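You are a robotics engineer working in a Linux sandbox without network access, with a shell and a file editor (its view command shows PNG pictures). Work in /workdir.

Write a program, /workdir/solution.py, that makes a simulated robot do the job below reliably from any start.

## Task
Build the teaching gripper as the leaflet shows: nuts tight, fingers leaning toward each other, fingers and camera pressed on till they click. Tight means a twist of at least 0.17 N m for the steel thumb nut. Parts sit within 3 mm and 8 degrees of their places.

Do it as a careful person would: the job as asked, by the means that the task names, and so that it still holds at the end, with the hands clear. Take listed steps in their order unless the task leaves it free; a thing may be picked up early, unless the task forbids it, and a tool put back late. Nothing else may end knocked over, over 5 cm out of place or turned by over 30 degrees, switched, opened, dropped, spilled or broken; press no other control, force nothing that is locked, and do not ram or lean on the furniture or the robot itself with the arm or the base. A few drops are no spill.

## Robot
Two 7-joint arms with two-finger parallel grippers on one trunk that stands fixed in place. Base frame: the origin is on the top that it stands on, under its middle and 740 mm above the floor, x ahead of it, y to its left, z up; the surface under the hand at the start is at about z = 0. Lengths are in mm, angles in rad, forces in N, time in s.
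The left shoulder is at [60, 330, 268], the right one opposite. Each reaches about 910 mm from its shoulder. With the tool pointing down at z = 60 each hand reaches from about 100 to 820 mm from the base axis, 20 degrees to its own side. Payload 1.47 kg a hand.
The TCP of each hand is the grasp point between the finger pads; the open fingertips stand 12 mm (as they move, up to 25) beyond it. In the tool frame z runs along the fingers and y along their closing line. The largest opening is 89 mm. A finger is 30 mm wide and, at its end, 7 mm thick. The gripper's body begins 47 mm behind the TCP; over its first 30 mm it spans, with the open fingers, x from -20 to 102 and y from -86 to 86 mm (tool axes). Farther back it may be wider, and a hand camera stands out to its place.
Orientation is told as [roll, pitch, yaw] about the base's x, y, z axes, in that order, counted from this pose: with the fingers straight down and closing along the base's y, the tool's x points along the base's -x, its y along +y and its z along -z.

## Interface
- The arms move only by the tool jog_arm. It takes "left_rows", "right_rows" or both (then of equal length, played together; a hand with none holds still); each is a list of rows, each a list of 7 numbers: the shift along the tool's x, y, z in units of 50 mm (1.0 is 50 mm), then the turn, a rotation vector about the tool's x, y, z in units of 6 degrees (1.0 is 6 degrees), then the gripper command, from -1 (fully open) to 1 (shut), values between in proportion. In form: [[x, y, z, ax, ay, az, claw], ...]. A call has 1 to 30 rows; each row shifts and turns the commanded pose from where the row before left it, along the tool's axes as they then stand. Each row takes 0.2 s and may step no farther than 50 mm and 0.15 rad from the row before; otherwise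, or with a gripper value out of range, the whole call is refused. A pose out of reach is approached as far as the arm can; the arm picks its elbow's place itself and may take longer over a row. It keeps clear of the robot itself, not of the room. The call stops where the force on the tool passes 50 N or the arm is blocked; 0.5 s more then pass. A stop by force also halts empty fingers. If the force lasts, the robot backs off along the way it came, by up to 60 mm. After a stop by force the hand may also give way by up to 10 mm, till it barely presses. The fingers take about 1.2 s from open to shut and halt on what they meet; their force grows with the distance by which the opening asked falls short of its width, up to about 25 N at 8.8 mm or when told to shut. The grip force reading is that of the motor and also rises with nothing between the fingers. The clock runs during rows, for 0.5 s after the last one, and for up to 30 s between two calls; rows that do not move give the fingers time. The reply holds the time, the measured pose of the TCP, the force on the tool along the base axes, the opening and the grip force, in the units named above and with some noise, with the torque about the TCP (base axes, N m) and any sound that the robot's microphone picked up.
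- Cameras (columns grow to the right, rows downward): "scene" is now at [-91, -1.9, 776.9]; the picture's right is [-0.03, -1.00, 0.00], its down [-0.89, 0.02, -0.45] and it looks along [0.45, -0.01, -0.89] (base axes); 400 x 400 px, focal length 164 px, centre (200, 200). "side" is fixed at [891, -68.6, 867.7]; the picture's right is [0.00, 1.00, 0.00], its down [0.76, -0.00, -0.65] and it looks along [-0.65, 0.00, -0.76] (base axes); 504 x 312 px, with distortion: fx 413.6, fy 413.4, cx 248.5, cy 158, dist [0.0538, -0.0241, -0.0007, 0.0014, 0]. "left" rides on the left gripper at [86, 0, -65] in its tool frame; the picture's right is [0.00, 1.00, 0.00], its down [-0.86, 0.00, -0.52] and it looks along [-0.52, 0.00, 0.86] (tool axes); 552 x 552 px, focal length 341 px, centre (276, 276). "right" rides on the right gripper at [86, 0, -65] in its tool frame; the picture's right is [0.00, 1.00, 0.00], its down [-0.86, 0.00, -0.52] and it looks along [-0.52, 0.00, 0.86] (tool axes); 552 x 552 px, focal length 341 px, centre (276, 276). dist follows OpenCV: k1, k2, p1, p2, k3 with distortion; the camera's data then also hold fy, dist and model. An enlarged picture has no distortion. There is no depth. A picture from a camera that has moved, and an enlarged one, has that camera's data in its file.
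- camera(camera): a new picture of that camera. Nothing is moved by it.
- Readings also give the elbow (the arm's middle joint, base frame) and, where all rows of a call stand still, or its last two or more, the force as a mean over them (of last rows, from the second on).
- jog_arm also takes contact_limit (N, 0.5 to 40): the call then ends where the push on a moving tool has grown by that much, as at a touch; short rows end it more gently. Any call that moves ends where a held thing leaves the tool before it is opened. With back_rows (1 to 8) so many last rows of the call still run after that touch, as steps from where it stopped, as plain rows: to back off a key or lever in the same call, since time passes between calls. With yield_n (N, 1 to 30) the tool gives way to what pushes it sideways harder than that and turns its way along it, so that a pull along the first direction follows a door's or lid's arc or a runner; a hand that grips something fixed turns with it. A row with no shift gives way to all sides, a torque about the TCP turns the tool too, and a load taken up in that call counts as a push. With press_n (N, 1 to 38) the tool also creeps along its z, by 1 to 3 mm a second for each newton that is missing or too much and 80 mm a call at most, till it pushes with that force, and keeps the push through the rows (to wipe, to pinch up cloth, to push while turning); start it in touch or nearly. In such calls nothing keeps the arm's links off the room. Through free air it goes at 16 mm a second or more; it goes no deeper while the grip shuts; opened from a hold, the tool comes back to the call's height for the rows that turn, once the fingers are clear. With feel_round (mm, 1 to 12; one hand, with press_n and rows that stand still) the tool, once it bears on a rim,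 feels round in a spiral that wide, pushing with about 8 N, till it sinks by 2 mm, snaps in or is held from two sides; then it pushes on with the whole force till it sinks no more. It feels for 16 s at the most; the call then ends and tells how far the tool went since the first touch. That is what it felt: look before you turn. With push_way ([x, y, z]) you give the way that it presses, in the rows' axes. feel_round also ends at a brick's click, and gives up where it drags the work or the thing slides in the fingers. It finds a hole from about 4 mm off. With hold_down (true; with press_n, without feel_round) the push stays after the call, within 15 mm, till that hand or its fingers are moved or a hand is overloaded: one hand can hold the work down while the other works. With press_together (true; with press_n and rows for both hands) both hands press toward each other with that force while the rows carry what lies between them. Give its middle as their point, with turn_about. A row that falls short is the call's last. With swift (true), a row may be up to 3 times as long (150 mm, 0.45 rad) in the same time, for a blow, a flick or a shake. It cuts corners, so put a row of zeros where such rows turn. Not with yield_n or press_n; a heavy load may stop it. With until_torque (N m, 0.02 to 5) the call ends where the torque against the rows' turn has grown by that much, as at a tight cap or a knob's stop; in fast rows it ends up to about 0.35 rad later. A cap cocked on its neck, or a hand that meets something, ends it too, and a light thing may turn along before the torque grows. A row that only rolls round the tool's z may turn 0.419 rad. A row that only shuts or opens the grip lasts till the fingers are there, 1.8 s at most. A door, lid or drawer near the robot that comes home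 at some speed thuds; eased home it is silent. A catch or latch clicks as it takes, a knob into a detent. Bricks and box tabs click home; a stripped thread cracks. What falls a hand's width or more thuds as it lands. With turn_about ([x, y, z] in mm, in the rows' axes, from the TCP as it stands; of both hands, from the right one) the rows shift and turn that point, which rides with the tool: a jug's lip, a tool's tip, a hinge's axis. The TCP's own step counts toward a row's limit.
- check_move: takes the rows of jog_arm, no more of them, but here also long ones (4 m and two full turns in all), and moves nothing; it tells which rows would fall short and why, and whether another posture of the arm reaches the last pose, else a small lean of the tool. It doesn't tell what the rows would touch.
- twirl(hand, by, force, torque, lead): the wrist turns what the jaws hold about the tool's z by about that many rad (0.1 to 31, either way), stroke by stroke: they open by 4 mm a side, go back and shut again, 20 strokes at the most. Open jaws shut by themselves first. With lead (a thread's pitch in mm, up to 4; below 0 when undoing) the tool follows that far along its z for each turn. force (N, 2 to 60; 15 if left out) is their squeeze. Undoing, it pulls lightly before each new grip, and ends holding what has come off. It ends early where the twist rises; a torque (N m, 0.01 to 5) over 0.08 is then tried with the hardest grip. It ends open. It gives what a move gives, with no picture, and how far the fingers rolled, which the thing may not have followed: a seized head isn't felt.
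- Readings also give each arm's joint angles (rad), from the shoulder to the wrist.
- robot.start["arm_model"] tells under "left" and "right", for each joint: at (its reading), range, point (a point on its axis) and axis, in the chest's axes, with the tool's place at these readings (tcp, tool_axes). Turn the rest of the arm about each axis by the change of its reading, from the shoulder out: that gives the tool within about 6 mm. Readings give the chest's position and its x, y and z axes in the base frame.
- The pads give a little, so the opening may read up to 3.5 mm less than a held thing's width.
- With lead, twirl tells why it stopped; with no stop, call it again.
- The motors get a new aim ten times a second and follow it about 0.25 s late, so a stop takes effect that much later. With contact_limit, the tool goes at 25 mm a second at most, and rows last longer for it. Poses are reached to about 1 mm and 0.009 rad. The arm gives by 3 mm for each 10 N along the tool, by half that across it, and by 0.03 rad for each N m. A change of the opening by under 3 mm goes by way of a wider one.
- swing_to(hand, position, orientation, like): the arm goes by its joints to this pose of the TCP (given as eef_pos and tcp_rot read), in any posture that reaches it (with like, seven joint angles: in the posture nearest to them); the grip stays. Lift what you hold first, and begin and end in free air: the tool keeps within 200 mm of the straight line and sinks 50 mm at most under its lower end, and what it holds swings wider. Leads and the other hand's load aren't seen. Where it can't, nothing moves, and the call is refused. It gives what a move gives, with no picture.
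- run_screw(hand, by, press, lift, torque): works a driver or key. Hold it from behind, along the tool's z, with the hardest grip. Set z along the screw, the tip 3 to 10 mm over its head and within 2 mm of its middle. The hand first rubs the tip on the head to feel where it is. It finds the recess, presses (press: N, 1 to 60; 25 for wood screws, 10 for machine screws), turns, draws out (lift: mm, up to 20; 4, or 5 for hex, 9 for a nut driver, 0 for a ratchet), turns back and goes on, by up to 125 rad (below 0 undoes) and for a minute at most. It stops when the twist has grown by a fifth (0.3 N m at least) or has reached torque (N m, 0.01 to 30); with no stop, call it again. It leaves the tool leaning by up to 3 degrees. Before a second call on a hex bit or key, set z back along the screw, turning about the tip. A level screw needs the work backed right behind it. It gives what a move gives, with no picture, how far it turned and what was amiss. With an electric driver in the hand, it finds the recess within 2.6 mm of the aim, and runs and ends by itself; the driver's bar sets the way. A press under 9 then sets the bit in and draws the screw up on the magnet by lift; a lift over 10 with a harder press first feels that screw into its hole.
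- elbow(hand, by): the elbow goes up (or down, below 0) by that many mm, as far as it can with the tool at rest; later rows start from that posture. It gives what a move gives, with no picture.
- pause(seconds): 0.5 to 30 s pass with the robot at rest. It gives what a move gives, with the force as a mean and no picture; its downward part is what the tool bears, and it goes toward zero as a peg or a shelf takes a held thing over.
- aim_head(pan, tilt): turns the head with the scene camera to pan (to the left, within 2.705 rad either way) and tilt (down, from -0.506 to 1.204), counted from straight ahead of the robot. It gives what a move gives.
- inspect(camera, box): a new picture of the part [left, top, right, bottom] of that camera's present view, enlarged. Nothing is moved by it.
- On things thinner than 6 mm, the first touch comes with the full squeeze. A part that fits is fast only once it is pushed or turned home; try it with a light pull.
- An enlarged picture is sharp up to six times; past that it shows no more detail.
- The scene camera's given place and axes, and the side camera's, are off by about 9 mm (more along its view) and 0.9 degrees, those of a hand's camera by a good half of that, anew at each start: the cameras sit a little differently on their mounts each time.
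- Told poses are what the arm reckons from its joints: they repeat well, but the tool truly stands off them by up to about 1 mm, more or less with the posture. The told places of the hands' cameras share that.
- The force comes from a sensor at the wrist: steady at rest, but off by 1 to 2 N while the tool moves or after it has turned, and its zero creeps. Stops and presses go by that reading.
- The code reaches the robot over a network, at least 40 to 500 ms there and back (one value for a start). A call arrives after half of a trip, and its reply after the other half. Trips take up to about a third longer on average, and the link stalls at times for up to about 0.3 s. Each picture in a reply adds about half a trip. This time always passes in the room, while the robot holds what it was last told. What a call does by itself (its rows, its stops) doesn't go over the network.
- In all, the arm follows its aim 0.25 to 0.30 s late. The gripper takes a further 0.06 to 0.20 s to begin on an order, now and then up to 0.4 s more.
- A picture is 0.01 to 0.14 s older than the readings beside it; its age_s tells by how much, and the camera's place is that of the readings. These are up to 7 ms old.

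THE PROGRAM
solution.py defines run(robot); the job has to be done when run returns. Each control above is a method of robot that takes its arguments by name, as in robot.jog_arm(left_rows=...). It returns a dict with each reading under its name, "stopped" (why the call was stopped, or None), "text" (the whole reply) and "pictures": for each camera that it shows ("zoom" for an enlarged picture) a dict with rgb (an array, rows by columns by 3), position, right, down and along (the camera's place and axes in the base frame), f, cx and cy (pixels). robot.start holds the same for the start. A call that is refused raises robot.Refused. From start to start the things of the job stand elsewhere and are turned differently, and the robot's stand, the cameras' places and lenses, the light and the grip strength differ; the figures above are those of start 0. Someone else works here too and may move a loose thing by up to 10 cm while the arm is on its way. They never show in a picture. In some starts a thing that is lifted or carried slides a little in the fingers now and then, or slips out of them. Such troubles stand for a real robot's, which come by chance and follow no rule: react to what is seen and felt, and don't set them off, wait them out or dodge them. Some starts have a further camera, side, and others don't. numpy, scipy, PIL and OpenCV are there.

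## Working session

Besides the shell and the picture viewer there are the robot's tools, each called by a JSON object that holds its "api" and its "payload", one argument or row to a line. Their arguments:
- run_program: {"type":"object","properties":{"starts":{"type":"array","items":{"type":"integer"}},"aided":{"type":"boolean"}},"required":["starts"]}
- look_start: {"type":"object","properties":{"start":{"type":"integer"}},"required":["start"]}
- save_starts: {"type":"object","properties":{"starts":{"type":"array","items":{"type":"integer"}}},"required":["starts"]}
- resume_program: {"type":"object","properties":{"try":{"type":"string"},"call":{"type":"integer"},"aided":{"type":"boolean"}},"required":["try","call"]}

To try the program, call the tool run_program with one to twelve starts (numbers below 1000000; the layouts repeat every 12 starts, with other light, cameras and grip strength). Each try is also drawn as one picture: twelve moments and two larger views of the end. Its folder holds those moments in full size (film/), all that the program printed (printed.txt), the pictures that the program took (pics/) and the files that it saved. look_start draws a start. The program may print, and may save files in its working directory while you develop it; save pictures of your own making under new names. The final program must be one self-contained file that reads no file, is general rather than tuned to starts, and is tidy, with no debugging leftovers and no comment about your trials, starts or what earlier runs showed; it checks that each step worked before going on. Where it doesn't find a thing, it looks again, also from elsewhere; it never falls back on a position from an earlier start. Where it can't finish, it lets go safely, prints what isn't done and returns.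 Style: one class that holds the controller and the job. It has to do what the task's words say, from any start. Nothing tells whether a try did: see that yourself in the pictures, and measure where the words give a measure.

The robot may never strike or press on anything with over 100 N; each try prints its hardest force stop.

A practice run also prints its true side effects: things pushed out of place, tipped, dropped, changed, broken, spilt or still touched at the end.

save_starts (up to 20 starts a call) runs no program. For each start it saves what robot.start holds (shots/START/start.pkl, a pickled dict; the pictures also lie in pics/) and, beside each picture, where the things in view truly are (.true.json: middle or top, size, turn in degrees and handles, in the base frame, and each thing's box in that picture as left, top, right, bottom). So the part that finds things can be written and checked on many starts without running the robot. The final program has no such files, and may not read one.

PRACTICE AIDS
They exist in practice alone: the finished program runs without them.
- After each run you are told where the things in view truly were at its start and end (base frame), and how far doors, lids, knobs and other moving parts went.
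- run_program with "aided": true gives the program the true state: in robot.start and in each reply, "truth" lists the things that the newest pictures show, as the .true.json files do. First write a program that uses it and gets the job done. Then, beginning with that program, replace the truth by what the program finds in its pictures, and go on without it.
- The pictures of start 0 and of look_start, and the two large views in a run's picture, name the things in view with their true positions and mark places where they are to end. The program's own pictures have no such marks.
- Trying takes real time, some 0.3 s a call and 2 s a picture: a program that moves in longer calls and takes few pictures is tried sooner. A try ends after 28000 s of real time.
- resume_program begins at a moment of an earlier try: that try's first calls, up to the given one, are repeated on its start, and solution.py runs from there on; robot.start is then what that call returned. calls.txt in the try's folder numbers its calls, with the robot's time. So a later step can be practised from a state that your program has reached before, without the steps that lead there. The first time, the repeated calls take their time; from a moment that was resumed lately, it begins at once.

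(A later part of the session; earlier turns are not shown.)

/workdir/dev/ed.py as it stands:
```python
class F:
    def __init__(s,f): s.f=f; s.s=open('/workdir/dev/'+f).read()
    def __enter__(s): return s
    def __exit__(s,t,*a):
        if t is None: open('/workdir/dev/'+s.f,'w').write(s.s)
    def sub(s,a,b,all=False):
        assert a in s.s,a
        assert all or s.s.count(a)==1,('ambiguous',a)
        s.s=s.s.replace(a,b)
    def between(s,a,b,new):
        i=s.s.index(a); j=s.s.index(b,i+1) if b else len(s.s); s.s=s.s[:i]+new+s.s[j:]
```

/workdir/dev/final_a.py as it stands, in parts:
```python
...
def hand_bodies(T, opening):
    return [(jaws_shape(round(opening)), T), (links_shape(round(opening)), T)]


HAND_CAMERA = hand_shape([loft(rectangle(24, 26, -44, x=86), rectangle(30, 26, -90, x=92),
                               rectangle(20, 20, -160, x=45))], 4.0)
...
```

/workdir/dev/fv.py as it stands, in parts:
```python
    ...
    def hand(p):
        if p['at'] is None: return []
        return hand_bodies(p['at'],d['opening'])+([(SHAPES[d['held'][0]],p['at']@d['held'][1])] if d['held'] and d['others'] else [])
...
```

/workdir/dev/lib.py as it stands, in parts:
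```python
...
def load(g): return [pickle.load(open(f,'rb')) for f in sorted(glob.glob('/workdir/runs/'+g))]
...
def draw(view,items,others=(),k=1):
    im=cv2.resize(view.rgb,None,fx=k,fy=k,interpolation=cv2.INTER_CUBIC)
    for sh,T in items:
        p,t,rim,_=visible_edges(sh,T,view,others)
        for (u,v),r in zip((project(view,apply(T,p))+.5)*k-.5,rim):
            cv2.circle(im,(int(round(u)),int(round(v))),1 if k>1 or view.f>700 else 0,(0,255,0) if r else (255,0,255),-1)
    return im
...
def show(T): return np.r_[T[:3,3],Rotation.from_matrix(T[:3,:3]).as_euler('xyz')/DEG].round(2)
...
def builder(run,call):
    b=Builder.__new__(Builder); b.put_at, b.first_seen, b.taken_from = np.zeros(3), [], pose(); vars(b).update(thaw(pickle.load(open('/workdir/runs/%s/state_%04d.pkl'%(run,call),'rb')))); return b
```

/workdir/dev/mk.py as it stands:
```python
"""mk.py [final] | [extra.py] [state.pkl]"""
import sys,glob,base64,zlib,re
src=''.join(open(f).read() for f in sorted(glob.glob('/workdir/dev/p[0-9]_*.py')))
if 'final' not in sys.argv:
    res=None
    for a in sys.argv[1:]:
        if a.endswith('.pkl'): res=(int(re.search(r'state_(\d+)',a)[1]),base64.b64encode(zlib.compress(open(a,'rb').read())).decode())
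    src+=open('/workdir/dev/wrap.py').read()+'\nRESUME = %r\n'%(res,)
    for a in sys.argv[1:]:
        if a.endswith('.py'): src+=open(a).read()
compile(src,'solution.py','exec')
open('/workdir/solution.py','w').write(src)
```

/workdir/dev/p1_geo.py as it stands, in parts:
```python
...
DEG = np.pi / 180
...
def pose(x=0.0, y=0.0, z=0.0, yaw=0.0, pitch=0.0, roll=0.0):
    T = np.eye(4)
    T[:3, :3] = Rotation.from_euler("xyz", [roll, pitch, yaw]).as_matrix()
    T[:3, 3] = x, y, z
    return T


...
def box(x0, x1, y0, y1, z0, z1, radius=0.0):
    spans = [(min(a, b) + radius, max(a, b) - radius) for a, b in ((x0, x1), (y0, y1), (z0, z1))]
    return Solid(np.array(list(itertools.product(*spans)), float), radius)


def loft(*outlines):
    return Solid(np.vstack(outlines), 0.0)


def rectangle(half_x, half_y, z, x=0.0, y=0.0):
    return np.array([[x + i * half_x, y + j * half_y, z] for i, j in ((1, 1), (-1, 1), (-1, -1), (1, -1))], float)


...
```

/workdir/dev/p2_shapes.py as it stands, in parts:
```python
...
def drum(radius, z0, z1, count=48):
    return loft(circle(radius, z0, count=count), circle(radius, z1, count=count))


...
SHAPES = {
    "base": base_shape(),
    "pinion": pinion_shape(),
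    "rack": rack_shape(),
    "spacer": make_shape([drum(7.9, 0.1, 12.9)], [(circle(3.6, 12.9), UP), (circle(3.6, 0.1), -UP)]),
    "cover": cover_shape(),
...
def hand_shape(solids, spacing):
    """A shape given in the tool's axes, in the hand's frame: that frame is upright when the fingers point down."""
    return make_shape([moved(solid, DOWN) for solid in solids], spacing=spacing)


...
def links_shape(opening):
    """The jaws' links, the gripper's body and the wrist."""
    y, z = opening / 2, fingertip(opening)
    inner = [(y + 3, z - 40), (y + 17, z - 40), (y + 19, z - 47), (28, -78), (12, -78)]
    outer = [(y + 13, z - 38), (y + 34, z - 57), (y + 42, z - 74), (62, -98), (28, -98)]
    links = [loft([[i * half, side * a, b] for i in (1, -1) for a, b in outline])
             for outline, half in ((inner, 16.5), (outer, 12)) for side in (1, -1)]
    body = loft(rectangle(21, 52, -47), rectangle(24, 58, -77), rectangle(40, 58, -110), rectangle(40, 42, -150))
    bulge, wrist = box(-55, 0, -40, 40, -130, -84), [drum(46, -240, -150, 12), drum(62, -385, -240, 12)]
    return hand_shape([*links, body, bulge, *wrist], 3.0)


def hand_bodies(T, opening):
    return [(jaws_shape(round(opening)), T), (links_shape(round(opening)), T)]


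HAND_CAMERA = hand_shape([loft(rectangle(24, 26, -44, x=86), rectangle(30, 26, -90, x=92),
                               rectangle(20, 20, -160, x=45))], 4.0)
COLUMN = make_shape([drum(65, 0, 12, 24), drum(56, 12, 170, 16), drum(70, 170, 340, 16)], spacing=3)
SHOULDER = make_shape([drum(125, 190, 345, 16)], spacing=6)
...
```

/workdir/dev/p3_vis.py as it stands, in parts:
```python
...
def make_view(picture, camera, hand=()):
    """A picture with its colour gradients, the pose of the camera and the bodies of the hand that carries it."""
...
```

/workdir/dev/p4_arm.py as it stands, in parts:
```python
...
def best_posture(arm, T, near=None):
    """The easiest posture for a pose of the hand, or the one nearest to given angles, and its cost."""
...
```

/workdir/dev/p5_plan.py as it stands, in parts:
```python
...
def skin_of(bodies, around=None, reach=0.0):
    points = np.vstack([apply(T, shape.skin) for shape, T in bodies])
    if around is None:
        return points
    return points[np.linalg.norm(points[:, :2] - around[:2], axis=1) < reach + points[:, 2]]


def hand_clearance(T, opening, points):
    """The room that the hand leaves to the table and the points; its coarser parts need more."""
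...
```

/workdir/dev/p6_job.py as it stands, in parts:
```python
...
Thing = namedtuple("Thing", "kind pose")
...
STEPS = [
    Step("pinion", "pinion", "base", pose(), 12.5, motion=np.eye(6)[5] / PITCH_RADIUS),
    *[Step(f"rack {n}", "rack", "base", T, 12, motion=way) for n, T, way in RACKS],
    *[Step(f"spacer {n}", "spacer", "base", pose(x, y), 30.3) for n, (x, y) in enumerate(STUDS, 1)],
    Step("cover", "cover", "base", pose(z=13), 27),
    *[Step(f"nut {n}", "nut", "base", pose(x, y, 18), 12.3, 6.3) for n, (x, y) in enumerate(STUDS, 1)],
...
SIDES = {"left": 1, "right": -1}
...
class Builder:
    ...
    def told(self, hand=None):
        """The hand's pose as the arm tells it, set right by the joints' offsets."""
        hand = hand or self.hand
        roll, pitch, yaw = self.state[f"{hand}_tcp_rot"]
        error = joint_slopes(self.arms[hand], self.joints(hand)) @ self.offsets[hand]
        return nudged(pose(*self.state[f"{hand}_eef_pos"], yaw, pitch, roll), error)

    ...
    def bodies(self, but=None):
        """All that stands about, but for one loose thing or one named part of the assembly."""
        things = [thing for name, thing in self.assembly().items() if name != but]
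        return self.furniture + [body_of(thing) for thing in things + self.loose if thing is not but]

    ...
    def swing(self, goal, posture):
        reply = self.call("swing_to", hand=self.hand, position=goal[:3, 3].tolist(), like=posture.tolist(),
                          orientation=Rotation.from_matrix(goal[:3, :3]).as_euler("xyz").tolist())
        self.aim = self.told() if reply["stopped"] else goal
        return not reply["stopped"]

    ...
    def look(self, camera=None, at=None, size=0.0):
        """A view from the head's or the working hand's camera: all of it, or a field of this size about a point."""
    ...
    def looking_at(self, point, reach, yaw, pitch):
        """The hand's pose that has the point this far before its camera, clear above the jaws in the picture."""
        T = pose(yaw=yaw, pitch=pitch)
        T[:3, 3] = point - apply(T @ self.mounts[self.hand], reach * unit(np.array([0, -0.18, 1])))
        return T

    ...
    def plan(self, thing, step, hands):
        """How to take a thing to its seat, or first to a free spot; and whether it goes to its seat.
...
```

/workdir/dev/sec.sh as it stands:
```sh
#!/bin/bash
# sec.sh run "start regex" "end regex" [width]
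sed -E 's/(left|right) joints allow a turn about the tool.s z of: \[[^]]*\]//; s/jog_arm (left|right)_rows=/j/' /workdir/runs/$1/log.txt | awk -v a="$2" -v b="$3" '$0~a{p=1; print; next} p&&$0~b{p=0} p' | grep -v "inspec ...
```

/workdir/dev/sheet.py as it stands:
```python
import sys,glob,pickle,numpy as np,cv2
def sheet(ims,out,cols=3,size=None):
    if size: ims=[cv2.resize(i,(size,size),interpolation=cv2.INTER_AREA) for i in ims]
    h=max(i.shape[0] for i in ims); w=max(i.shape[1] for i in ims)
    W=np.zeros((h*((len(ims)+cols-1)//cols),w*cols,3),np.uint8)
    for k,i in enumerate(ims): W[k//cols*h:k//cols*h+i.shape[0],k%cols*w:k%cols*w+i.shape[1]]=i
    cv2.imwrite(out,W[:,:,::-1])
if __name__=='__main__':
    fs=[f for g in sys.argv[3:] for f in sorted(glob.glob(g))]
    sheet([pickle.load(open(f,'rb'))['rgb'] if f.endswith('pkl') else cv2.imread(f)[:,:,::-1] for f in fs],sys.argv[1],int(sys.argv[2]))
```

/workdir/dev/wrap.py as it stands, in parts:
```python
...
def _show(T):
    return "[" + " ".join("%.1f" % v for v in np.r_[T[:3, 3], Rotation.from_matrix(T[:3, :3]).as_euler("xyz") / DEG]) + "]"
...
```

View /workdir/pics/a.png

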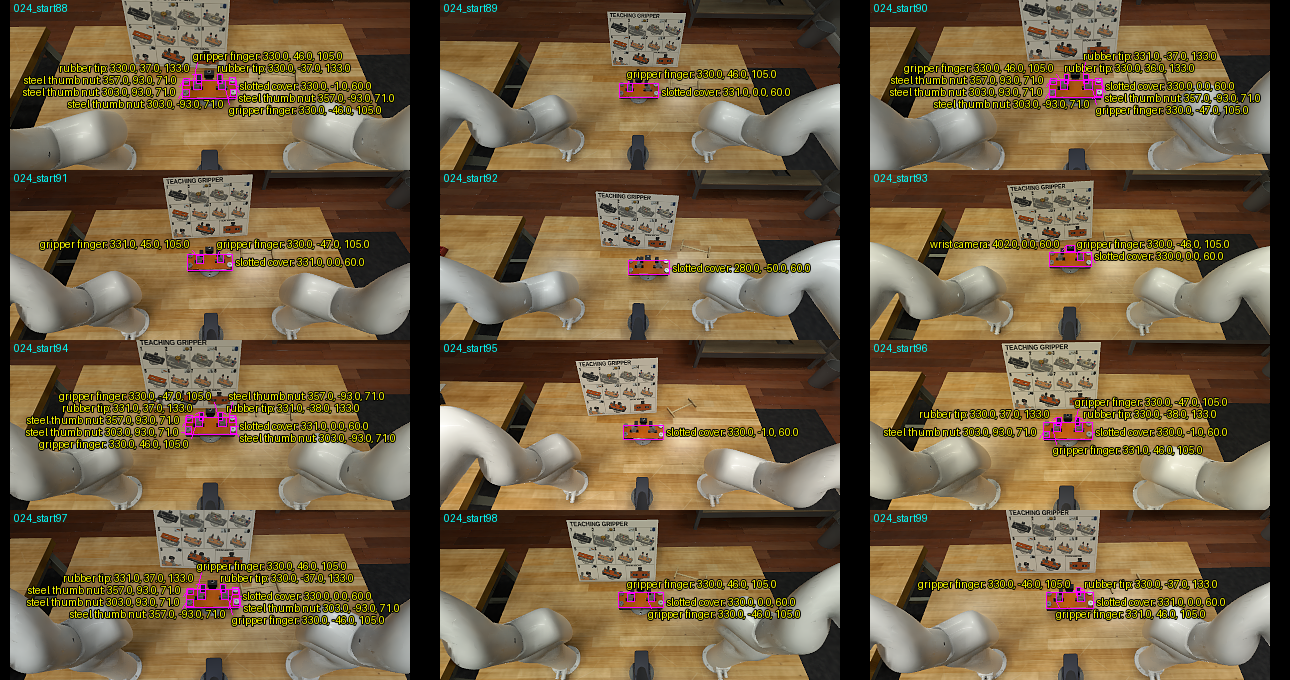

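```bash
cd /workdir/dev && ls ../runs/024_start92/pics | grep png | tail -22 | tr '\n' ' '; python - <<'EOF'
from lib import *
from PIL import Image
fs=sorted(glob.glob('/workdir/runs/024_start92/pics/*.png'))
sheet([np.array(Image.open(f).convert('RGB')) for f in [fs[-18],fs[-17],fs[-16],fs[-14],fs[-13],fs[-1]]],'/workdir/pics/a.png',3,440)
EOF
```

```text
581_zoom.png 582_zoom.png 589_zoom.png 594_left.png 598_zoom.png 607_zoom.png 608_zoom.png 614_zoom.png 617_left.png 620_left.png 624_left.png 627_left.png 630_left.png 633_left.png 636_left.png 640_left.png 643_left.png 646_left.png 649_left.png 652_left.png 655_left.png 659_left.png 
```

View /workdir/pics/a.png

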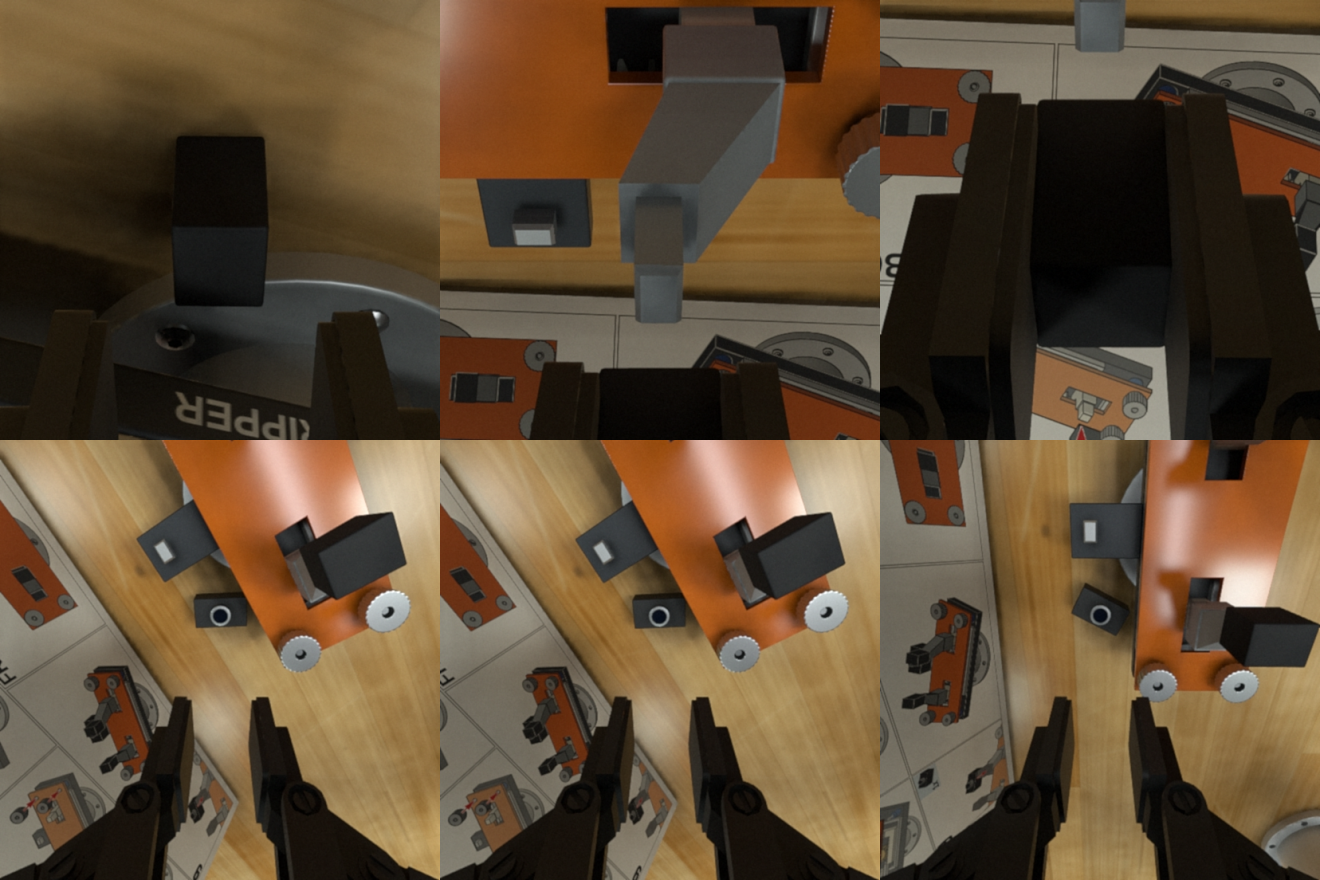

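```bash
cd /workdir/dev && for r in 017_start44 019_start56 020_start68 021_start80; do ./sec.sh $r ">do_step camera" ">centre" 210 | grep "^<plan\|^>plan\|contact_limit=8" | head -5; done; ls ../runs/021_start80/state* | tail -1; cat t_plan.py
```

```text
>plan (camera, [345.3 8.5 -0.3 0.0 -0.0 62.1]) camera {left,right}
<plan (Plan(8.8 left g[-0.0 -12.0 34.9 0.0 0.0 90.0] w24 pick[355.9 2.9 34.6 -0.0 -0.0 152.1] place[352.1 -62.7 79.7 -0.1 0.0 89.8]), True) cpu 6
>plan (camera, [345.7 8.2 -0.4 0.0 0.0 62.4]) camera (left)
<plan (Plan(8.7 left g[-0.0 -12.0 34.9 0.0 0.0 90.0] w24 pick[356.3 2.7 34.5 0.0 -0.0 152.4] place[352.1 -62.7 79.7 -0.1 0.0 89.8]), True) cpu 4
#553 j9 contact_limit=8 t1952 [356.0, 2.4, 34.5] [  0.3   0.  151.9] F[0.3, 0.0, -0.2] M[0.0, 0.04, 0.0] op 34.0 gf 0.1 
>plan (camera, [345.4 7.9 -0.8 0.1 -0.2 62.5]) camera {left,right}
<plan (Plan(8.9 left g[-0.0 -12.0 34.9 0.0 0.0 90.0] w24 pick[356.0 2.2 34.1 -0.2 -0.1 152.5] place[352.2 -62.1 79.5 -0.0 0.0 90.0]), True) cpu 8
>plan (camera, [345.8 8.7 -0.4 -0.0 -0.0 62.4]) camera (left)
<plan (Plan(8.8 left g[-0.0 -12.0 34.9 0.0 0.0 90.0] w24 pick[356.4 3.2 34.5 -0.0 0.0 152.4] place[352.2 -62.1 79.5 -0.0 0.0 90.0]), True) cpu 5
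#571 j9 contact_limit=8 t2209 [356.2, 2.9, 34.1] [ -0.3  -0.1 152.8] F[0.1, 0.2, -0.1] M[-0.02, 0.02, 0.0] op 33.9 gf 0.0 
>plan (camera, [345.1 9.7 -0.9 0.0 -0.1 62.1]) camera {left,right}
<plan (Plan(9.5 left g[-0.0 -12.0 34.9 0.0 0.0 90.0] w24 pick[355.6 4.0 34.0 -0.1 -0.0 152.1] place[352.1 -62.2 79.7 -0.0 0.0 90.0]), True) cpu 11
>plan (camera, [345.6 8.7 -0.1 -0.0 -0.0 62.4]) camera (left)
<plan (Plan(9.2 left g[-0.0 -12.0 34.9 0.0 0.0 90.0] w24 pick[356.3 3.1 34.8 -0.0 0.0 152.4] place[352.1 -62.2 79.7 -0.0 0.0 90.0]), True) cpu 5
#767 j9 contact_limit=8 t2480 [355.7, 3.2, 34.5] [ -0.1   0.  152.5] F[0.1, -0.1, -0.1] M[0.01, 0.01, 0.0] op 34.0 gf 0.1 
>plan (camera, [345.4 6.6 -0.8 0.0 -0.1 61.7]) camera {left,right}
<plan (Plan(8.6 left g[-0.0 -12.0 34.9 0.0 0.0 90.0] w24 pick[355.9 0.9 34.1 -0.1 -0.0 151.7] place[351.8 -62.7 79.7 -0.0 0.0 89.9]), True) cpu 10
>plan (camera, [345.5 7.8 -0.0 -0.0 -0.0 62.2]) camera (left)
<plan (Plan(8.2 left g[-0.0 -12.0 34.9 0.0 0.0 90.0] w24 pick[356.1 2.2 34.9 -0.0 0.0 152.2] place[351.8 -62.7 79.7 -0.0 0.0 89.9]), True) cpu 5
#636 j9 contact_limit=8 t2078 [355.6, 3.3, 33.7] [ -0.1  -0.2 152.6] F[0.0, 0.4, -0.1] M[-0.06, -0.01, 0.01] op 34.0 gf 0.1 
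../runs/021_start80/state_0626.pkl
from lib import *
import time
C=pickle.load(open('cal.pkl','rb'))
NAMES={'brass pinion':'pinion','spacer':'spacer','toothed rack':'rack','gripper finger':'finger','slotted cover':'cover','rubber tip':'tip','steel thumb nut':'nut','wrist camera':'camera'}
def true_things(truth):
    out=[]
    for t in truth:
        if t['name'] in NAMES:
            k=NAMES[t['name']]; m=SHAPES[k].middle
            T=pose(*t['centre'][:2],t['foot_top_z'][0],(t['yaw']+90)*DEG)@pose(-m[0],-m[1])
            if not any(o.kind==k and np.linalg.norm(o.pose[:3,3]-T[:3,3])<5 for o in out): out.append(Thing(k,T))
    return out
class R: pass
def builder(s):
    r=R(); r.start=pickle.load(open(f'/workdir/shots/{s}/start.pkl','rb'))
    b=Builder(r)
    b.bases={h:C[s][h][1] for h in SIDES}
    b.furniture.append((SHAPES['easel'],C[s]['leaflet']))
    b.loose=true_things(C[s]['truth'])
    cams={0:(397,94,79),1:(343,214,81),2:(411,84,61),3:(454,89,98),5:(350,159,78),6:(338,191,116),7:(384,107,96),8:(346,8,63),9:(394,99,87),10:(278,155,111),11:(369,204,63)}
    if s in cams: b.loose.append(Thing('camera',pose(*cams[s][:2],0,cams[s][2]*DEG)))
    return b
if __name__=='__main__':
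  for s in map(int,sys.argv[1:]):
    b=builder(s); print('layout',s,len(b.loose))
    for step in STEPS:
        for k in range(3):
            t=time.time()
            things=[t for t in b.loose if t.kind==step.kind]
            if not things: print('none',step.name); break
            thing=max(things,key=lambda thing: distance([body_of(thing)], skin_of(b.bodies(but=thing))))
            plan,direct=b.plan(thing,step,SIDES)
            b.loose=[o for o in b.loose if o is not thing]
            if plan is None: print('  NO PLAN',step.name,middle_of(thing).round()); break
            if plan.cost>5.5 or not direct or time.time()-t>5: print('  %-9s'%step.name,middle_of(thing)[:2].round(),direct,plan.hand,'cost %.1f grasp %.1f'%(plan.cost,plan.grasp.cost),plan.grasp.width,plan.grasp.opening,show(plan.pick)[2:].round(),show(plan.place)[3:].round(),'%.1fs'%(time.time()-t))
            if direct: break
            b.loose.append(Thing(thing.kind,plan.place@inverse(plan.grasp.pose)))
        b.built[step.name]=step
```

```bash
cd /workdir/dev && cat > x_hand.py <<'EOF'

def MAIN(b):
    b.hand = "right"; b.aim = b.told()
    T = b.looking_at(np.array([330., 170, 430]), 270, -90 * DEG, 60 * DEG)
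    T2 = b.looking_at(np.array([330., 170, 430]), 270, 90 * DEG, -65 * DEG)
    for G in (T2, T):
        q = best_posture(b.arms["right"], G)[0]
        print(_show(G), q)
        if q is not None and b.swing(G, q): break
    out = []
    for yaw in (0, -45, -90, -180):
        b.hand = "left"; b.aim = b.told()
        G = pose(330, 170, 330, yaw * DEG)
        print(b.swing(G, best_posture(b.arms["left"], G)[0]))
        b.hand = "right"
        v = b.look(); out.append((v.rgb, v.camera, v.f, v.centre, b.told("left")))
    _pk.dump(out, open("hand.pkl", "wb"))
EOF
python mk.py x_hand.py
```

```text
(no output)
```

{"api": "run_program", "payload": {
  "starts": [0],
  "aided": true
}}

```text
start 0: the program ran to its end; ended at 18 s after 9 calls; force stops 0; side effects: none; picture: runs/025_start0/film.png
truly, at the start (base frame, mm): brass pinion middle [236.0, 118.0, 6.0], turned -108.0 degrees; toothed rack middle [250.0, 276.0, 20.0], turned -101.0 degrees; toothed rack middle [337.0, 283.0, 20.0], turned -75.0 degrees; spacer middle [219.0, -90.0, 7.0], turned -117.0 degrees; spacer middle [120.0, -188.0, 7.0], turned -117.0 degrees; spacer middle [397.0, -123.0, 7.0], turned -89.0 degrees; spacer middle [207.0, -229.0, 7.0], turned -99.0 degrees; slotted cover middle [469.0, -313.0, 19.0], turned -93.0 degrees; rubber tip middle [263.0, 14.0, 12.0], turned -63.0 degrees; rubber tip middle [210.0, 5.0, 12.0], turned -77.0 degrees; steel thumb nut middle [187.0, -294.0, 8.0], turned -122.0 degrees; steel thumb nut middle [194.0, -372.0, 8.0], turned -90.0 degrees; steel thumb nut middle [318.0, -266.0, 8.0], turned -79.0 degrees; steel thumb nut middle [275.0, -332.0, 8.0], turned -117.0 degrees; gripper finger middle [370.0, 154.0, 34.0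], turned -64.0 degrees; gripper finger middle [415.0, 276.0, 34.0], turned -88.0 degrees
truly, at the end (base frame, mm): brass pinion middle [236.0, 118.0, 6.0], turned -108.0 degrees; toothed rack middle [250.0, 276.0, 20.0], turned -101.0 degrees; toothed rack middle [337.0, 283.0, 20.0], turned -75.0 degrees; spacer middle [219.0, -90.0, 7.0], turned -117.0 degrees; spacer middle [120.0, -188.0, 7.0], turned -117.0 degrees; spacer middle [397.0, -123.0, 7.0], turned -89.0 degrees; spacer middle [207.0, -229.0, 7.0], turned -99.0 degrees; slotted cover middle [469.0, -313.0, 19.0], turned -93.0 degrees; rubber tip middle [263.0, 14.0, 12.0], turned -63.0 degrees; rubber tip middle [210.0, 5.0, 12.0], turned -77.0 degrees; steel thumb nut middle [187.0, -294.0, 8.0], turned -122.0 degrees; steel thumb nut middle [194.0, -372.0, 8.0], turned -90.0 degrees; steel thumb nut middle [318.0, -266.0, 8.0], turned -79.0 degrees; steel thumb nut middle [275.0, -332.0, 8.0], turned -117.0 degrees; gripper finger middle [370.0, 154.0, 34.0], turned -64.0 degrees; gripper finger middle [415.0, 276.0, 34.0], turned -88.0 degrees
[329.8 -5.1 500.1 -0.0 -65.0 90.0] [ 0.91 -0.67 -0.28  2.28  0.89  0.91  1.85]
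True
True
True
True
undone: None
built 0 t 18.2 calls 9 cpu 1
```

```bash
cd /workdir/dev && cat > v_hand.py <<'EOF'
from lib import *
ims=[]
for rgb,cam,f,c,T in pickle.load(open('/workdir/runs/025_start0/hand.pkl','rb')):
    v=make_view(dict(rgb=np.uint8(255*(rgb/255)**.55),f=f,cx=c[0]+.5,cy=c[1]+.5),cam)
    ims.append(draw(v,hand_bodies(T,88.8)+[(HAND_CAMERA,T)],[],2)[50:850,150:950])
sheet(ims,'/workdir/pics/a.png',2,620)
EOF
python v_hand.py
```

```text
(no output)
```

View /workdir/pics/a.png

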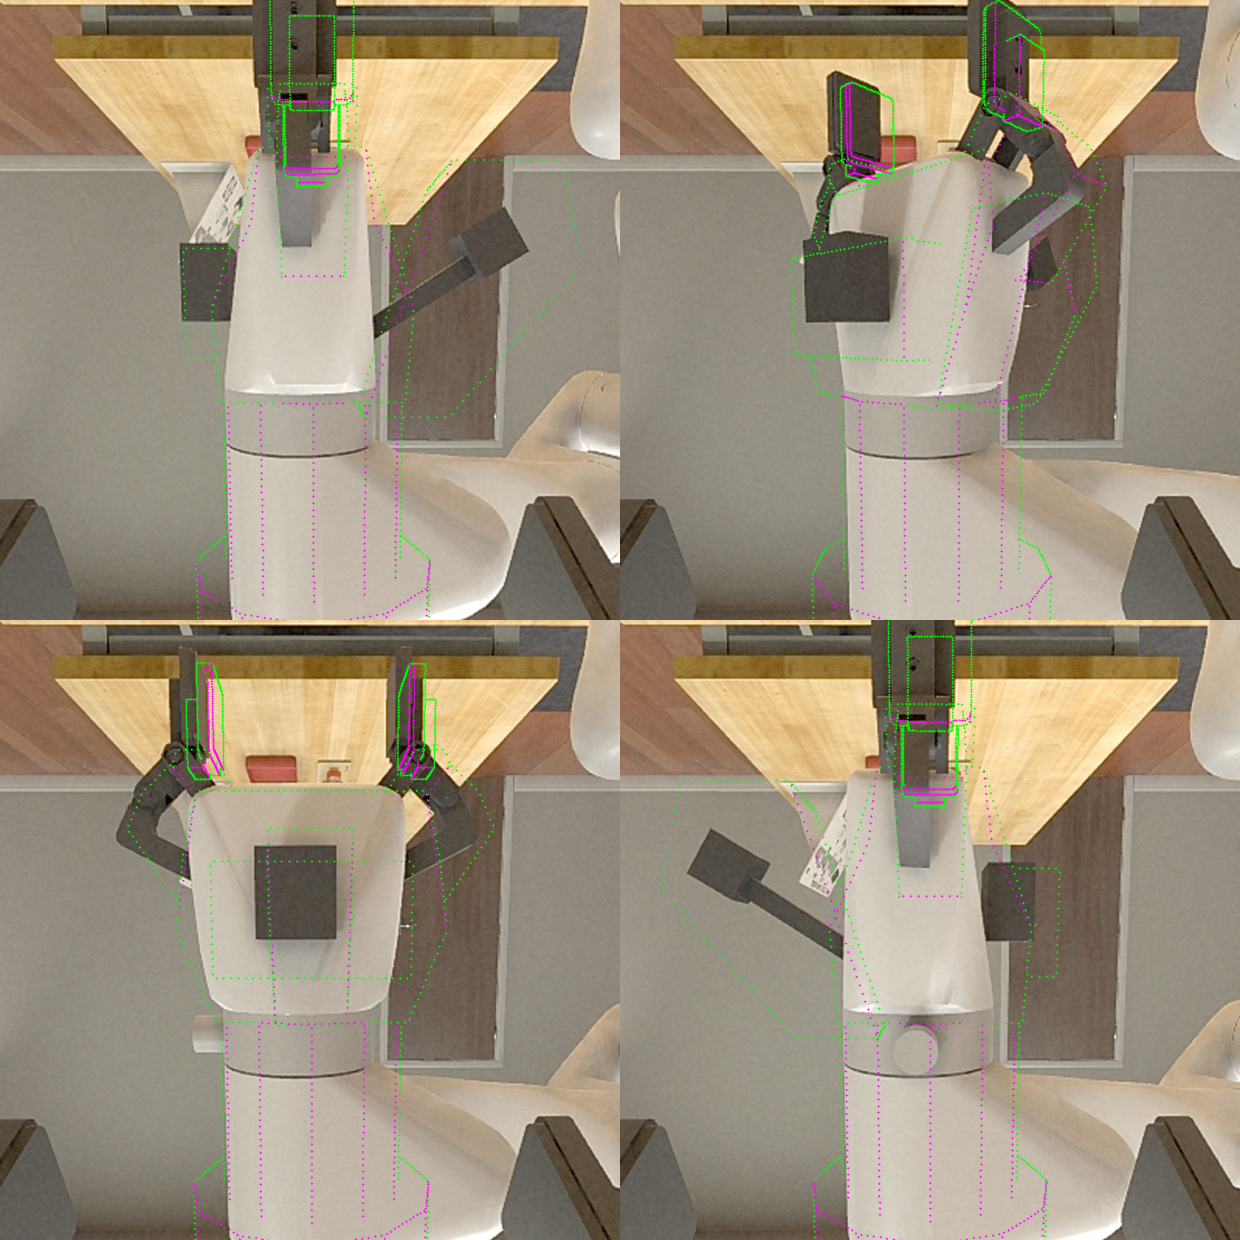

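```bash
cd /workdir/dev && python - <<'EOF'
from ed import F
with F('p2_shapes.py') as f:
    f.sub('''    bulge, wrist = box(-55, 0, -40, 40, -130, -84), [drum(46, -240, -150, 12), drum(62, -385, -240, 12)]
    return hand_shape([*links, body, bulge, *wrist], 3.0)''','''    block, wrist = box(-56, 0, -17, 17, -121, -84), [drum(46, -240, -150, 12), drum(62, -385, -240, 12)]
    return hand_shape([*links, body, block, *wrist], 3.0)''')
    f.sub("the gripper's body and the wrist.","the gripper's body with the block on its back, and the wrist.")
    f.between('HAND_CAMERA = ','COLUMN = ','''HAND_CAMERA = hand_shape([loft(rectangle(18, 17, -60, x=92), rectangle(30, 17, -100, x=90),
                               rectangle(12, 9, -135, x=42))], 4.0)
''')
EOF
grep -n "HAND_CAMERA = " -A3 p2_shapes.py
cat > v_hand.py <<'EOF'
from lib import *
ims=[]
for rgb,cam,f,c,T in pickle.load(open('/workdir/runs/025_start0/hand.pkl','rb')):
    v=make_view(dict(rgb=np.uint8(255*(rgb/255)**.55),f=f,cx=c[0]+.5-9.5,cy=c[1]+.5-7.5),cam)
    ims.append(draw(v,hand_bodies(T,88.8)+[(HAND_CAMERA,T)],[],2)[50:700,150:950])
sheet(ims,'/workdir/pics/a.png',2,480)
EOF
python v_hand.py; (timeout 500 python t_plan.py 8 0 1 2 3 4 > tp1.txt & timeout 500 python t_plan.py 5 6 7 9 10 11 > tp2.txt; wait); cat tp1.txt tp2.txt
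```

```text
185:HAND_CAMERA = hand_shape([loft(rectangle(18, 17, -60, x=92), rectangle(30, 17, -100, x=90),
186-                               rectangle(12, 9, -135, x=42))], 4.0)
187-COLUMN = make_shape([drum(65, 0, 12, 24), drum(56, 12, 170, 16), drum(70, 170, 340, 16)], spacing=3)
188-SHOULDER = make_shape([drum(125, 190, 345, 16)], spacing=6)
layout 8 17
  pinion    [295.  75.] True left cost 4.2 grasp 1.3 39.2 49.2 [  29.    0.  -15. -101.] [  0. -15. 154.] 9.4s
  spacer 1  [ 164. -202.] True right cost 4.7 grasp 1.2 16 26 [ 31.   0. -22. -99.] [  0. -22. 135.] 8.6s
  spacer 2  [ 280. -234.] True right cost 3.7 grasp 1.3 16 26 [  31.    0.  -15. -173.] [ -0. -15. -90.] 11.3s
  spacer 3  [ 109. -126.] True right cost 3.9 grasp 1.2 16 26 [  30.    0.  -15. -102.] [ -0. -15. -90.] 8.9s
  spacer 4  [ 159. -266.] True right cost 5.2 grasp 1.3 16 26 [  31.    0.  -30. -152.] [  0. -30. 165.] 8.4s
  camera    [346.   8.] True left cost 7.5 grasp 2.3 24 34 [ 35.   0.   0. 153.] [ 0.  0. 90.] 6.3s
layout 0 17
  spacer 1  [219. -90.] True right cost 2.4 grasp 0.5 16 26 [  28.    0.    0. -102.] [ -0.   0. 150.] 5.9s
  spacer 2  [ 120. -188.] True right cost 4.8 grasp 1.2 16 26 [  31.    0.  -22. -117.] [   0.  -22. -105.] 8.3s
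  spacer 3  [ 207. -229.] True right cost 4.5 grasp 1.2 16 26 [  30.    0.  -15. -144.] [  0. -15. -90.] 9.8s
  spacer 4  [ 397. -123.] True right cost 2.6 grasp 0.5 16 26 [  28.    0.    0. -179.] [  0.   0. -60.] 8.0s
layout 1 17
  spacer 1  [100. -42.] True right cost 3.5 grasp 0.5 16 26 [  28.    0.    0. -110.] [ -0.   0. 149.] 6.0s
  spacer 2  [ 219. -187.] True right cost 3.9 grasp 1.2 16 26 [  30.    0.  -15. -152.] [ -0. -15.  90.] 9.8s
  spacer 3  [ 174. -150.] True right cost 3.8 grasp 1.2 16 26 [  30.    0.  -15. -122.] [  0. -15. -91.] 8.8s
  spacer 4  [ 294. -217.] True right cost 2.8 grasp 0.5 16 26 [  28.    0.    0. -169.] [  0.  -0. -61.] 5.8s
layout 2 17
  spacer 1  [ 118. -107.] True left cost 3.5 grasp 0.5 16 26 [28.  0.  0. 93.] [ -0.   0. 120.] 6.0s
  spacer 2  [ 271. -131.] True right cost 2.8 grasp 1.0 16 26 [  28.    0.    0. -174.] [  0.   0. -90.] 7.3s
  spacer 3  [ 215. -146.] True left cost 3.7 grasp 1.0 16 26 [ 28.   0.   0. 107.] [-0. -0. 90.] 9.1s
  spacer 4  [ 235. -181.] True right cost 3.8 grasp 1.2 16 26 [  30.    0.  -15. -149.] [  0. -15. -90.] 10.2s
layout 3 17
  pinion    [354. 125.] True left cost 4.2 grasp 0.5 39.2 49.2 [ 26.   0.   0. -93.] [ -0.   0. 154.] 7.5s
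  spacer 1  [ 316. -244.] True right cost 2.6 grasp 0.5 16 26 [  28.    0.    0. -162.] [ -0.   0. 150.] 6.3s
  spacer 2  [ 176. -126.] True left cost 4.0 grasp 1.0 16 26 [28.  0.  0. 90.] [  0.   0. -90.] 12.5s
  spacer 3  [157. -48.] True left cost 3.2 grasp 1.0 16 26 [28.  0.  0. 93.] [-0. -0. 90.] 9.9s
  spacer 4  [ 308. -168.] True right cost 2.4 grasp 0.5 16 26 [  28.    0.    0. -153.] [  0.  -0. -60.] 5.7s
  nut 4     [ 258. -384.] True right cost 2.6 grasp 0.5 24.4 34.4 [ 31.   0. -15. 161.] [   0.  -15. -120.] 5.2s
layout 4 17
  pinion    [223. 102.] True left cost 1.9 grasp 0.5 39.2 49.2 [ 26.   0.   0. 136.] [ -0.   0. 154.] 5.2s
  spacer 1  [ 161. -172.] True right cost 4.2 grasp 1.1 16 26 [  30.    0.  -15. -123.] [ -0. -15. 150.] 11.2s
  spacer 2  [ 85. -94.] True right cost 4.2 grasp 1.0 16 26 [  28.    0.    0. -107.] [  0.   0. -90.] 11.2s
  spacer 3  [ 269. -262.] True right cost 3.7 grasp 1.2 16 26 [  30.    0.  -15. -157.] [  0. -15. -90.] 8.8s
  spacer 4  [390. -38.] True right cost 8.5 grasp 1.9 16 21 [ 29.   0. -22. 134.] [  0. -22. -45.] 39.9s
  nut 3     [ 199. -287.] True right cost 3.8 grasp 0.5 24.4 34.4 [  30.    0.  -22. -164.] [   0.  -22. -150.] 5.2s
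  nut 4     [ 140. -239.] True right cost 3.8 grasp 0.9 24.4 34.4 [  32.    0.  -30. -137.] [ -0. -30. 180.] 5.1s
layout 5 17
  pinion    [238. 195.] True right cost 3.4 grasp 0.5 39.2 49.2 [  26.    0.    0. -110.] [ -0.   0. 154.] 6.1s
  spacer 1  [ 322. -229.] True right cost 2.4 grasp 0.5 16 26 [  28.    0.    0. -156.] [ -0.   0. 150.] 5.7s
  spacer 2  [ 258. -231.] True right cost 3.9 grasp 1.2 16 26 [  30.    0.  -15. -166.] [ -0. -15.  90.] 10.5s
  spacer 3  [ 237. -149.] True left cost 3.5 grasp 1.0 16 26 [ 28.   0.   0. 108.] [-0.  0. 90.] 13.0s
  spacer 4  [ 276. -165.] True right cost 2.5 grasp 0.5 16 26 [  28.    0.    0. -133.] [  0.  -0. -60.] 5.5s
  nut 1     [ 157. -240.] True right cost 3.8 grasp 0.7 24.4 34.4 [  30.    0.  -30. -144.] [ -0. -30. 135.] 5.5s
layout 6 17
  spacer 1  [125. -85.] True left cost 3.3 grasp 0.5 16 26 [28.  0.  0. 89.] [ -0.   0. 120.] 6.3s
  spacer 2  [ 224. -178.] True right cost 3.9 grasp 1.2 16 26 [  30.    0.  -15. -160.] [ -0. -15.  90.] 11.6s
  spacer 3  [ 264. -187.] True left cost 3.6 grasp 1.0 16 26 [ 28.   0.   0. 109.] [-0. -0. 90.] 11.2s
  spacer 4  [ 286. -114.] True left cost 3.4 grasp 1.0 16 26 [28.  0.  0. 58.] [ -0.   0. 135.] 7.9s
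layout 7 17
  spacer 1  [ 130. -119.] True left cost 3.7 grasp 0.5 16 26 [28.  0.  0. 94.] [ -0.   0. 120.] 8.5s
  spacer 2  [ 334. -241.] True right cost 2.8 grasp 1.0 16 26 [  28.    0.    0. -176.] [  0.   0. -90.] 7.6s
  spacer 3  [ 283. -149.] True right cost 3.0 grasp 1.0 16 26 [  28.    0.    0. -144.] [-0. -0. 90.] 8.7s
  spacer 4  [ 195. -148.] True left cost 3.6 grasp 0.5 16 26 [28.  0.  0. 97.] [ -0.   0. 150.] 7.9s
  nut 4     [ 149. -348.] True right cost 5.6 grasp 1.3 24.4 34.4 [ 31.   0. -30. 165.] [ -0. -30. 180.] 3.5s
layout 9 17
  spacer 1  [117. -92.] True left cost 3.5 grasp 0.5 16 26 [28.  0.  0. 99.] [ -0.   0. 120.] 6.3s
  spacer 2  [ 185. -147.] True right cost 3.9 grasp 1.2 16 26 [  30.    0.  -15. -122.] [ -0. -15.  90.] 8.6s
  spacer 3  [163. -43.] True left cost 3.2 grasp 1.0 16 26 [ 28.   0.   0. 109.] [-0. -0. 90.] 8.3s
layout 10 17
  spacer 1  [ 219. -189.] True right cost 3.8 grasp 1.1 16 26 [  30.    0.  -15. -153.] [ -0. -15. 150.] 8.2s
  spacer 2  [ 255. -227.] True right cost 3.9 grasp 1.2 16 26 [  30.    0.  -15. -157.] [ -0. -15.  90.] 10.7s
  spacer 3  [392. -80.] True left cost 4.8 grasp 1.2 16 26 [30.  0. 15. 10.] [-0. 15. 90.] 18.4s
  spacer 4  [ 352. -116.] True right cost 5.6 grasp 1.2 16 26 [28.  0.  0. 94.] [   0.    0. -105.] 14.4s
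layout 11 17
  pinion    [224. 180.] True right cost 3.5 grasp 0.5 39.2 49.2 [  26.    0.    0. -113.] [ -0.   0. 154.] 5.7s
  spacer 1  [ 177. -144.] True right cost 3.5 grasp 1.2 16 26 [  30.    0.  -15. -122.] [ -0. -15. 150.] 8.4s
  spacer 2  [196. -47.] True right cost 2.9 grasp 1.0 16 26 [  28.    0.    0. -133.] [  0.  -0. -90.] 8.8s
  spacer 3  [ 381. -231.] True right cost 3.1 grasp 1.0 16 26 [  28.    0.    0. -160.] [-0.  0. 90.] 7.6s
  spacer 4  [ 274. -127.] True right cost 2.4 grasp 0.5 16 26 [  28.    0.    0. -152.] [  0.  -0. -60.] 6.2s
```

View /workdir/pics/a.png

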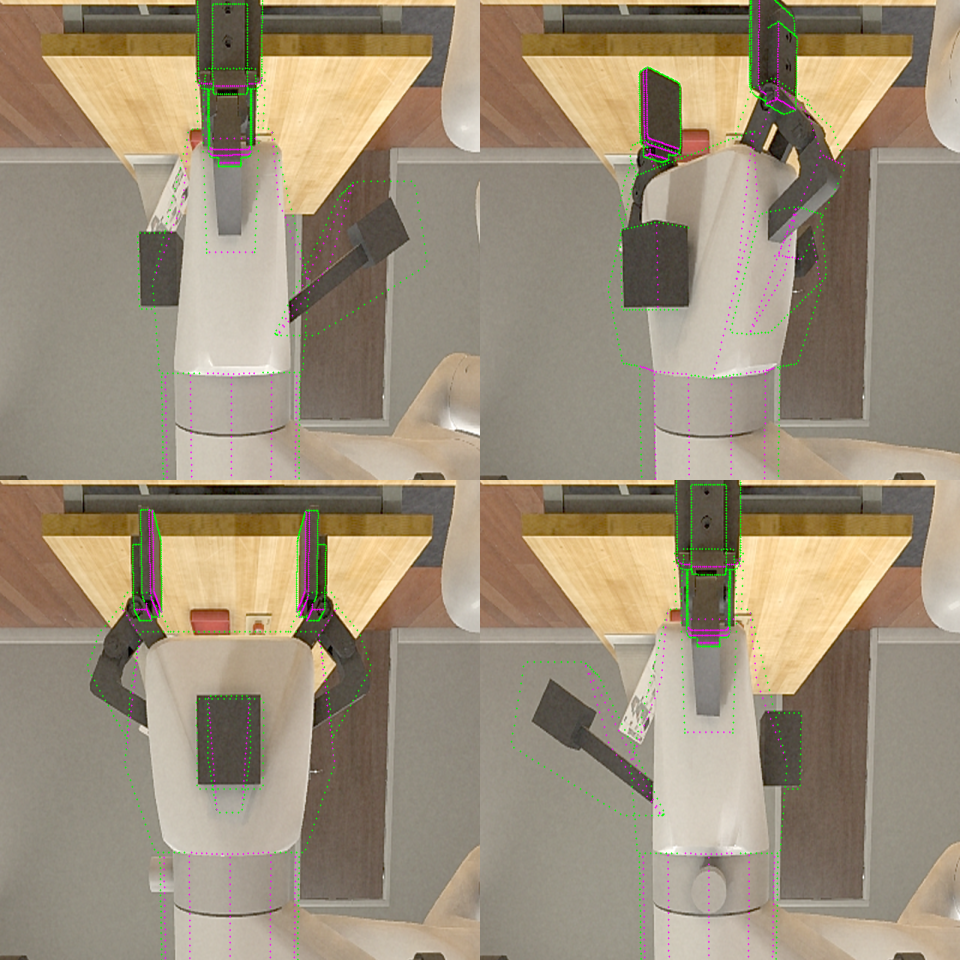

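```bash
cd /workdir/dev && python - <<'EOF'
from ed import F
with F('p2_shapes.py') as f:
    f.between('    body = loft(rectangle(21, 52, -47)','\n\ndef hand_bodies','''    body = [loft(rectangle(21, 51, -47), rectangle(27, 54, -77), rectangle(35, 51, -115), rectangle(39, 44, -150)),
            box(-56, 0, -17, 17, -121, -84)]
    wrist = [drum(43, -240, -150, 12), box(-11, 11, 0, 54, -175, -152), drum(62, -385, -240, 12)]
    return hand_shape(links + body + wrist, 3.0)
''')
    f.sub("and the wrist.","and the wrist with its socket.")
EOF
sed -n '/^def links_shape/,/^def hand_bodies/p' p2_shapes.py
cat > t_cam8.py <<'EOF'
from lib import *
rng=np.random.default_rng(1)
for run,call in (('021_start80',626),):
  for k in range(10):
    b=builder(run,call)
    for a in b.arms.values(): a.barred.clear()
    e=np.r_[rng.normal(0,1,2),rng.normal(0,5)]*(k>0)
    th=[t for t in b.loose if t.kind=='camera'][0]; th=Thing('camera',pose(345.6+e[0],8.3+e[1],0,62.3*DEG)); b.loose=[th]
    i=[j for j,f in enumerate(b.furniture) if f[0] is SHAPES['easel']][0]
    b.furniture[i]=SHAPES['easel'],pose(e[2])@b.furniture[i][1]
    p,d=b.plan(th,STEPS[-1],SIDES)
    print(e.round(1),d,p and (round(p.cost,1),p.hand,show(p.pick),[round(hand_clearance(p.pick,p.grasp.opening,skin_of([x])),1) for x in b.bodies() if hand_clearance(p.pick,p.grasp.opening,skin_of([x]))<14]))
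EOF
python t_cam8.py | sed 's/np.float64//g'
```

```text
def links_shape(opening):
    """The jaws' links, the gripper's body with the block on its back, and the wrist with its socket."""
    y, z = opening / 2, fingertip(opening)
    inner = [(y + 3, z - 40), (y + 17, z - 40), (y + 19, z - 47), (28, -78), (12, -78)]
    outer = [(y + 13, z - 38), (y + 34, z - 57), (y + 42, z - 74), (62, -98), (28, -98)]
    links = [loft([[i * half, side * a, b] for i in (1, -1) for a, b in outline])
             for outline, half in ((inner, 16.5), (outer, 12)) for side in (1, -1)]
    body = [loft(rectangle(21, 51, -47), rectangle(27, 54, -77), rectangle(35, 51, -115), rectangle(39, 44, -150)),
            box(-56, 0, -17, 17, -121, -84)]
    wrist = [drum(43, -240, -150, 12), box(-11, 11, 0, 54, -175, -152), drum(62, -385, -240, 12)]
    return hand_shape(links + body + wrist, 3.0)


def hand_bodies(T, opening):
[0. 0. 0.] True ((8.0), 'left', array([356.22,   2.72,  34.92,   0.  ,   0.  , 152.3 ]), [(10.6), (3.3), (7.5), (1.7), (12.6), (10.4), (2.8)])
[-1.3  0.9  2.2] True ((9.1), 'left', array([354.92,   3.63,  34.92,   0.  ,   0.  , 152.3 ]), [(13.1), (3.2), (6.3), (1.0), (12.8), (8.9), (2.8)])
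[-0.5  0.6  1.8] True ((7.9), 'left', array([355.69,   3.3 ,  34.92,   0.  ,   0.  , 152.3 ]), [(12.9), (3.3), (7.0), (1.8), (12.9), (9.7), (2.8)])
[0.3 0.  2.7] True ((8.0), 'left', array([356.52,   2.75,  34.92,   0.  ,   0.  , 152.3 ]), [(12.7), (3.4), (6.9), (1.4), (12.8), (10.7), (5.3)])
[-0.7 -0.2 -2.4] True ((8.5), 'left', array([355.49,   2.56,  34.92,   0.  ,   0.  , 152.3 ]), [(9.1), (3.3), (7.0), (1.4), (12.1), (9.8), (2.8)])
[ 0.6  0.  -1.5] True ((7.6), 'left', array([356.82,   2.76,  34.92,   0.  ,   0.  , 152.3 ]), [(8.9), (3.4), (7.1), (1.7), (12.9), (10.9), (5.3)])
[-0.8 -0.3  0. ] True ((8.6), 'left', array([355.44,   2.46,  34.92,   0.  ,   0.  , 152.3 ]), [(11.2), (3.3), (6.9), (1.3), (12.0), (9.8), (2.8)])
[-0.3  1.3  5. ] True ((8.0), 'left', array([355.95,   4.02,  34.92,   0.  ,   0.  , 152.3 ]), [(13.7), (3.3), (7.0), (1.7), (13.0), (9.6), (2.8)])
[-2.7 -1.9 -0.9] True None
[-0.4  0.2  1.1] True ((8.0), 'left', array([355.8 ,   2.94,  34.92,   0.  ,   0.  , 152.3 ]), [(12.0), (3.3), (7.1), (1.7), (12.6), (9.9), (2.8)])
```

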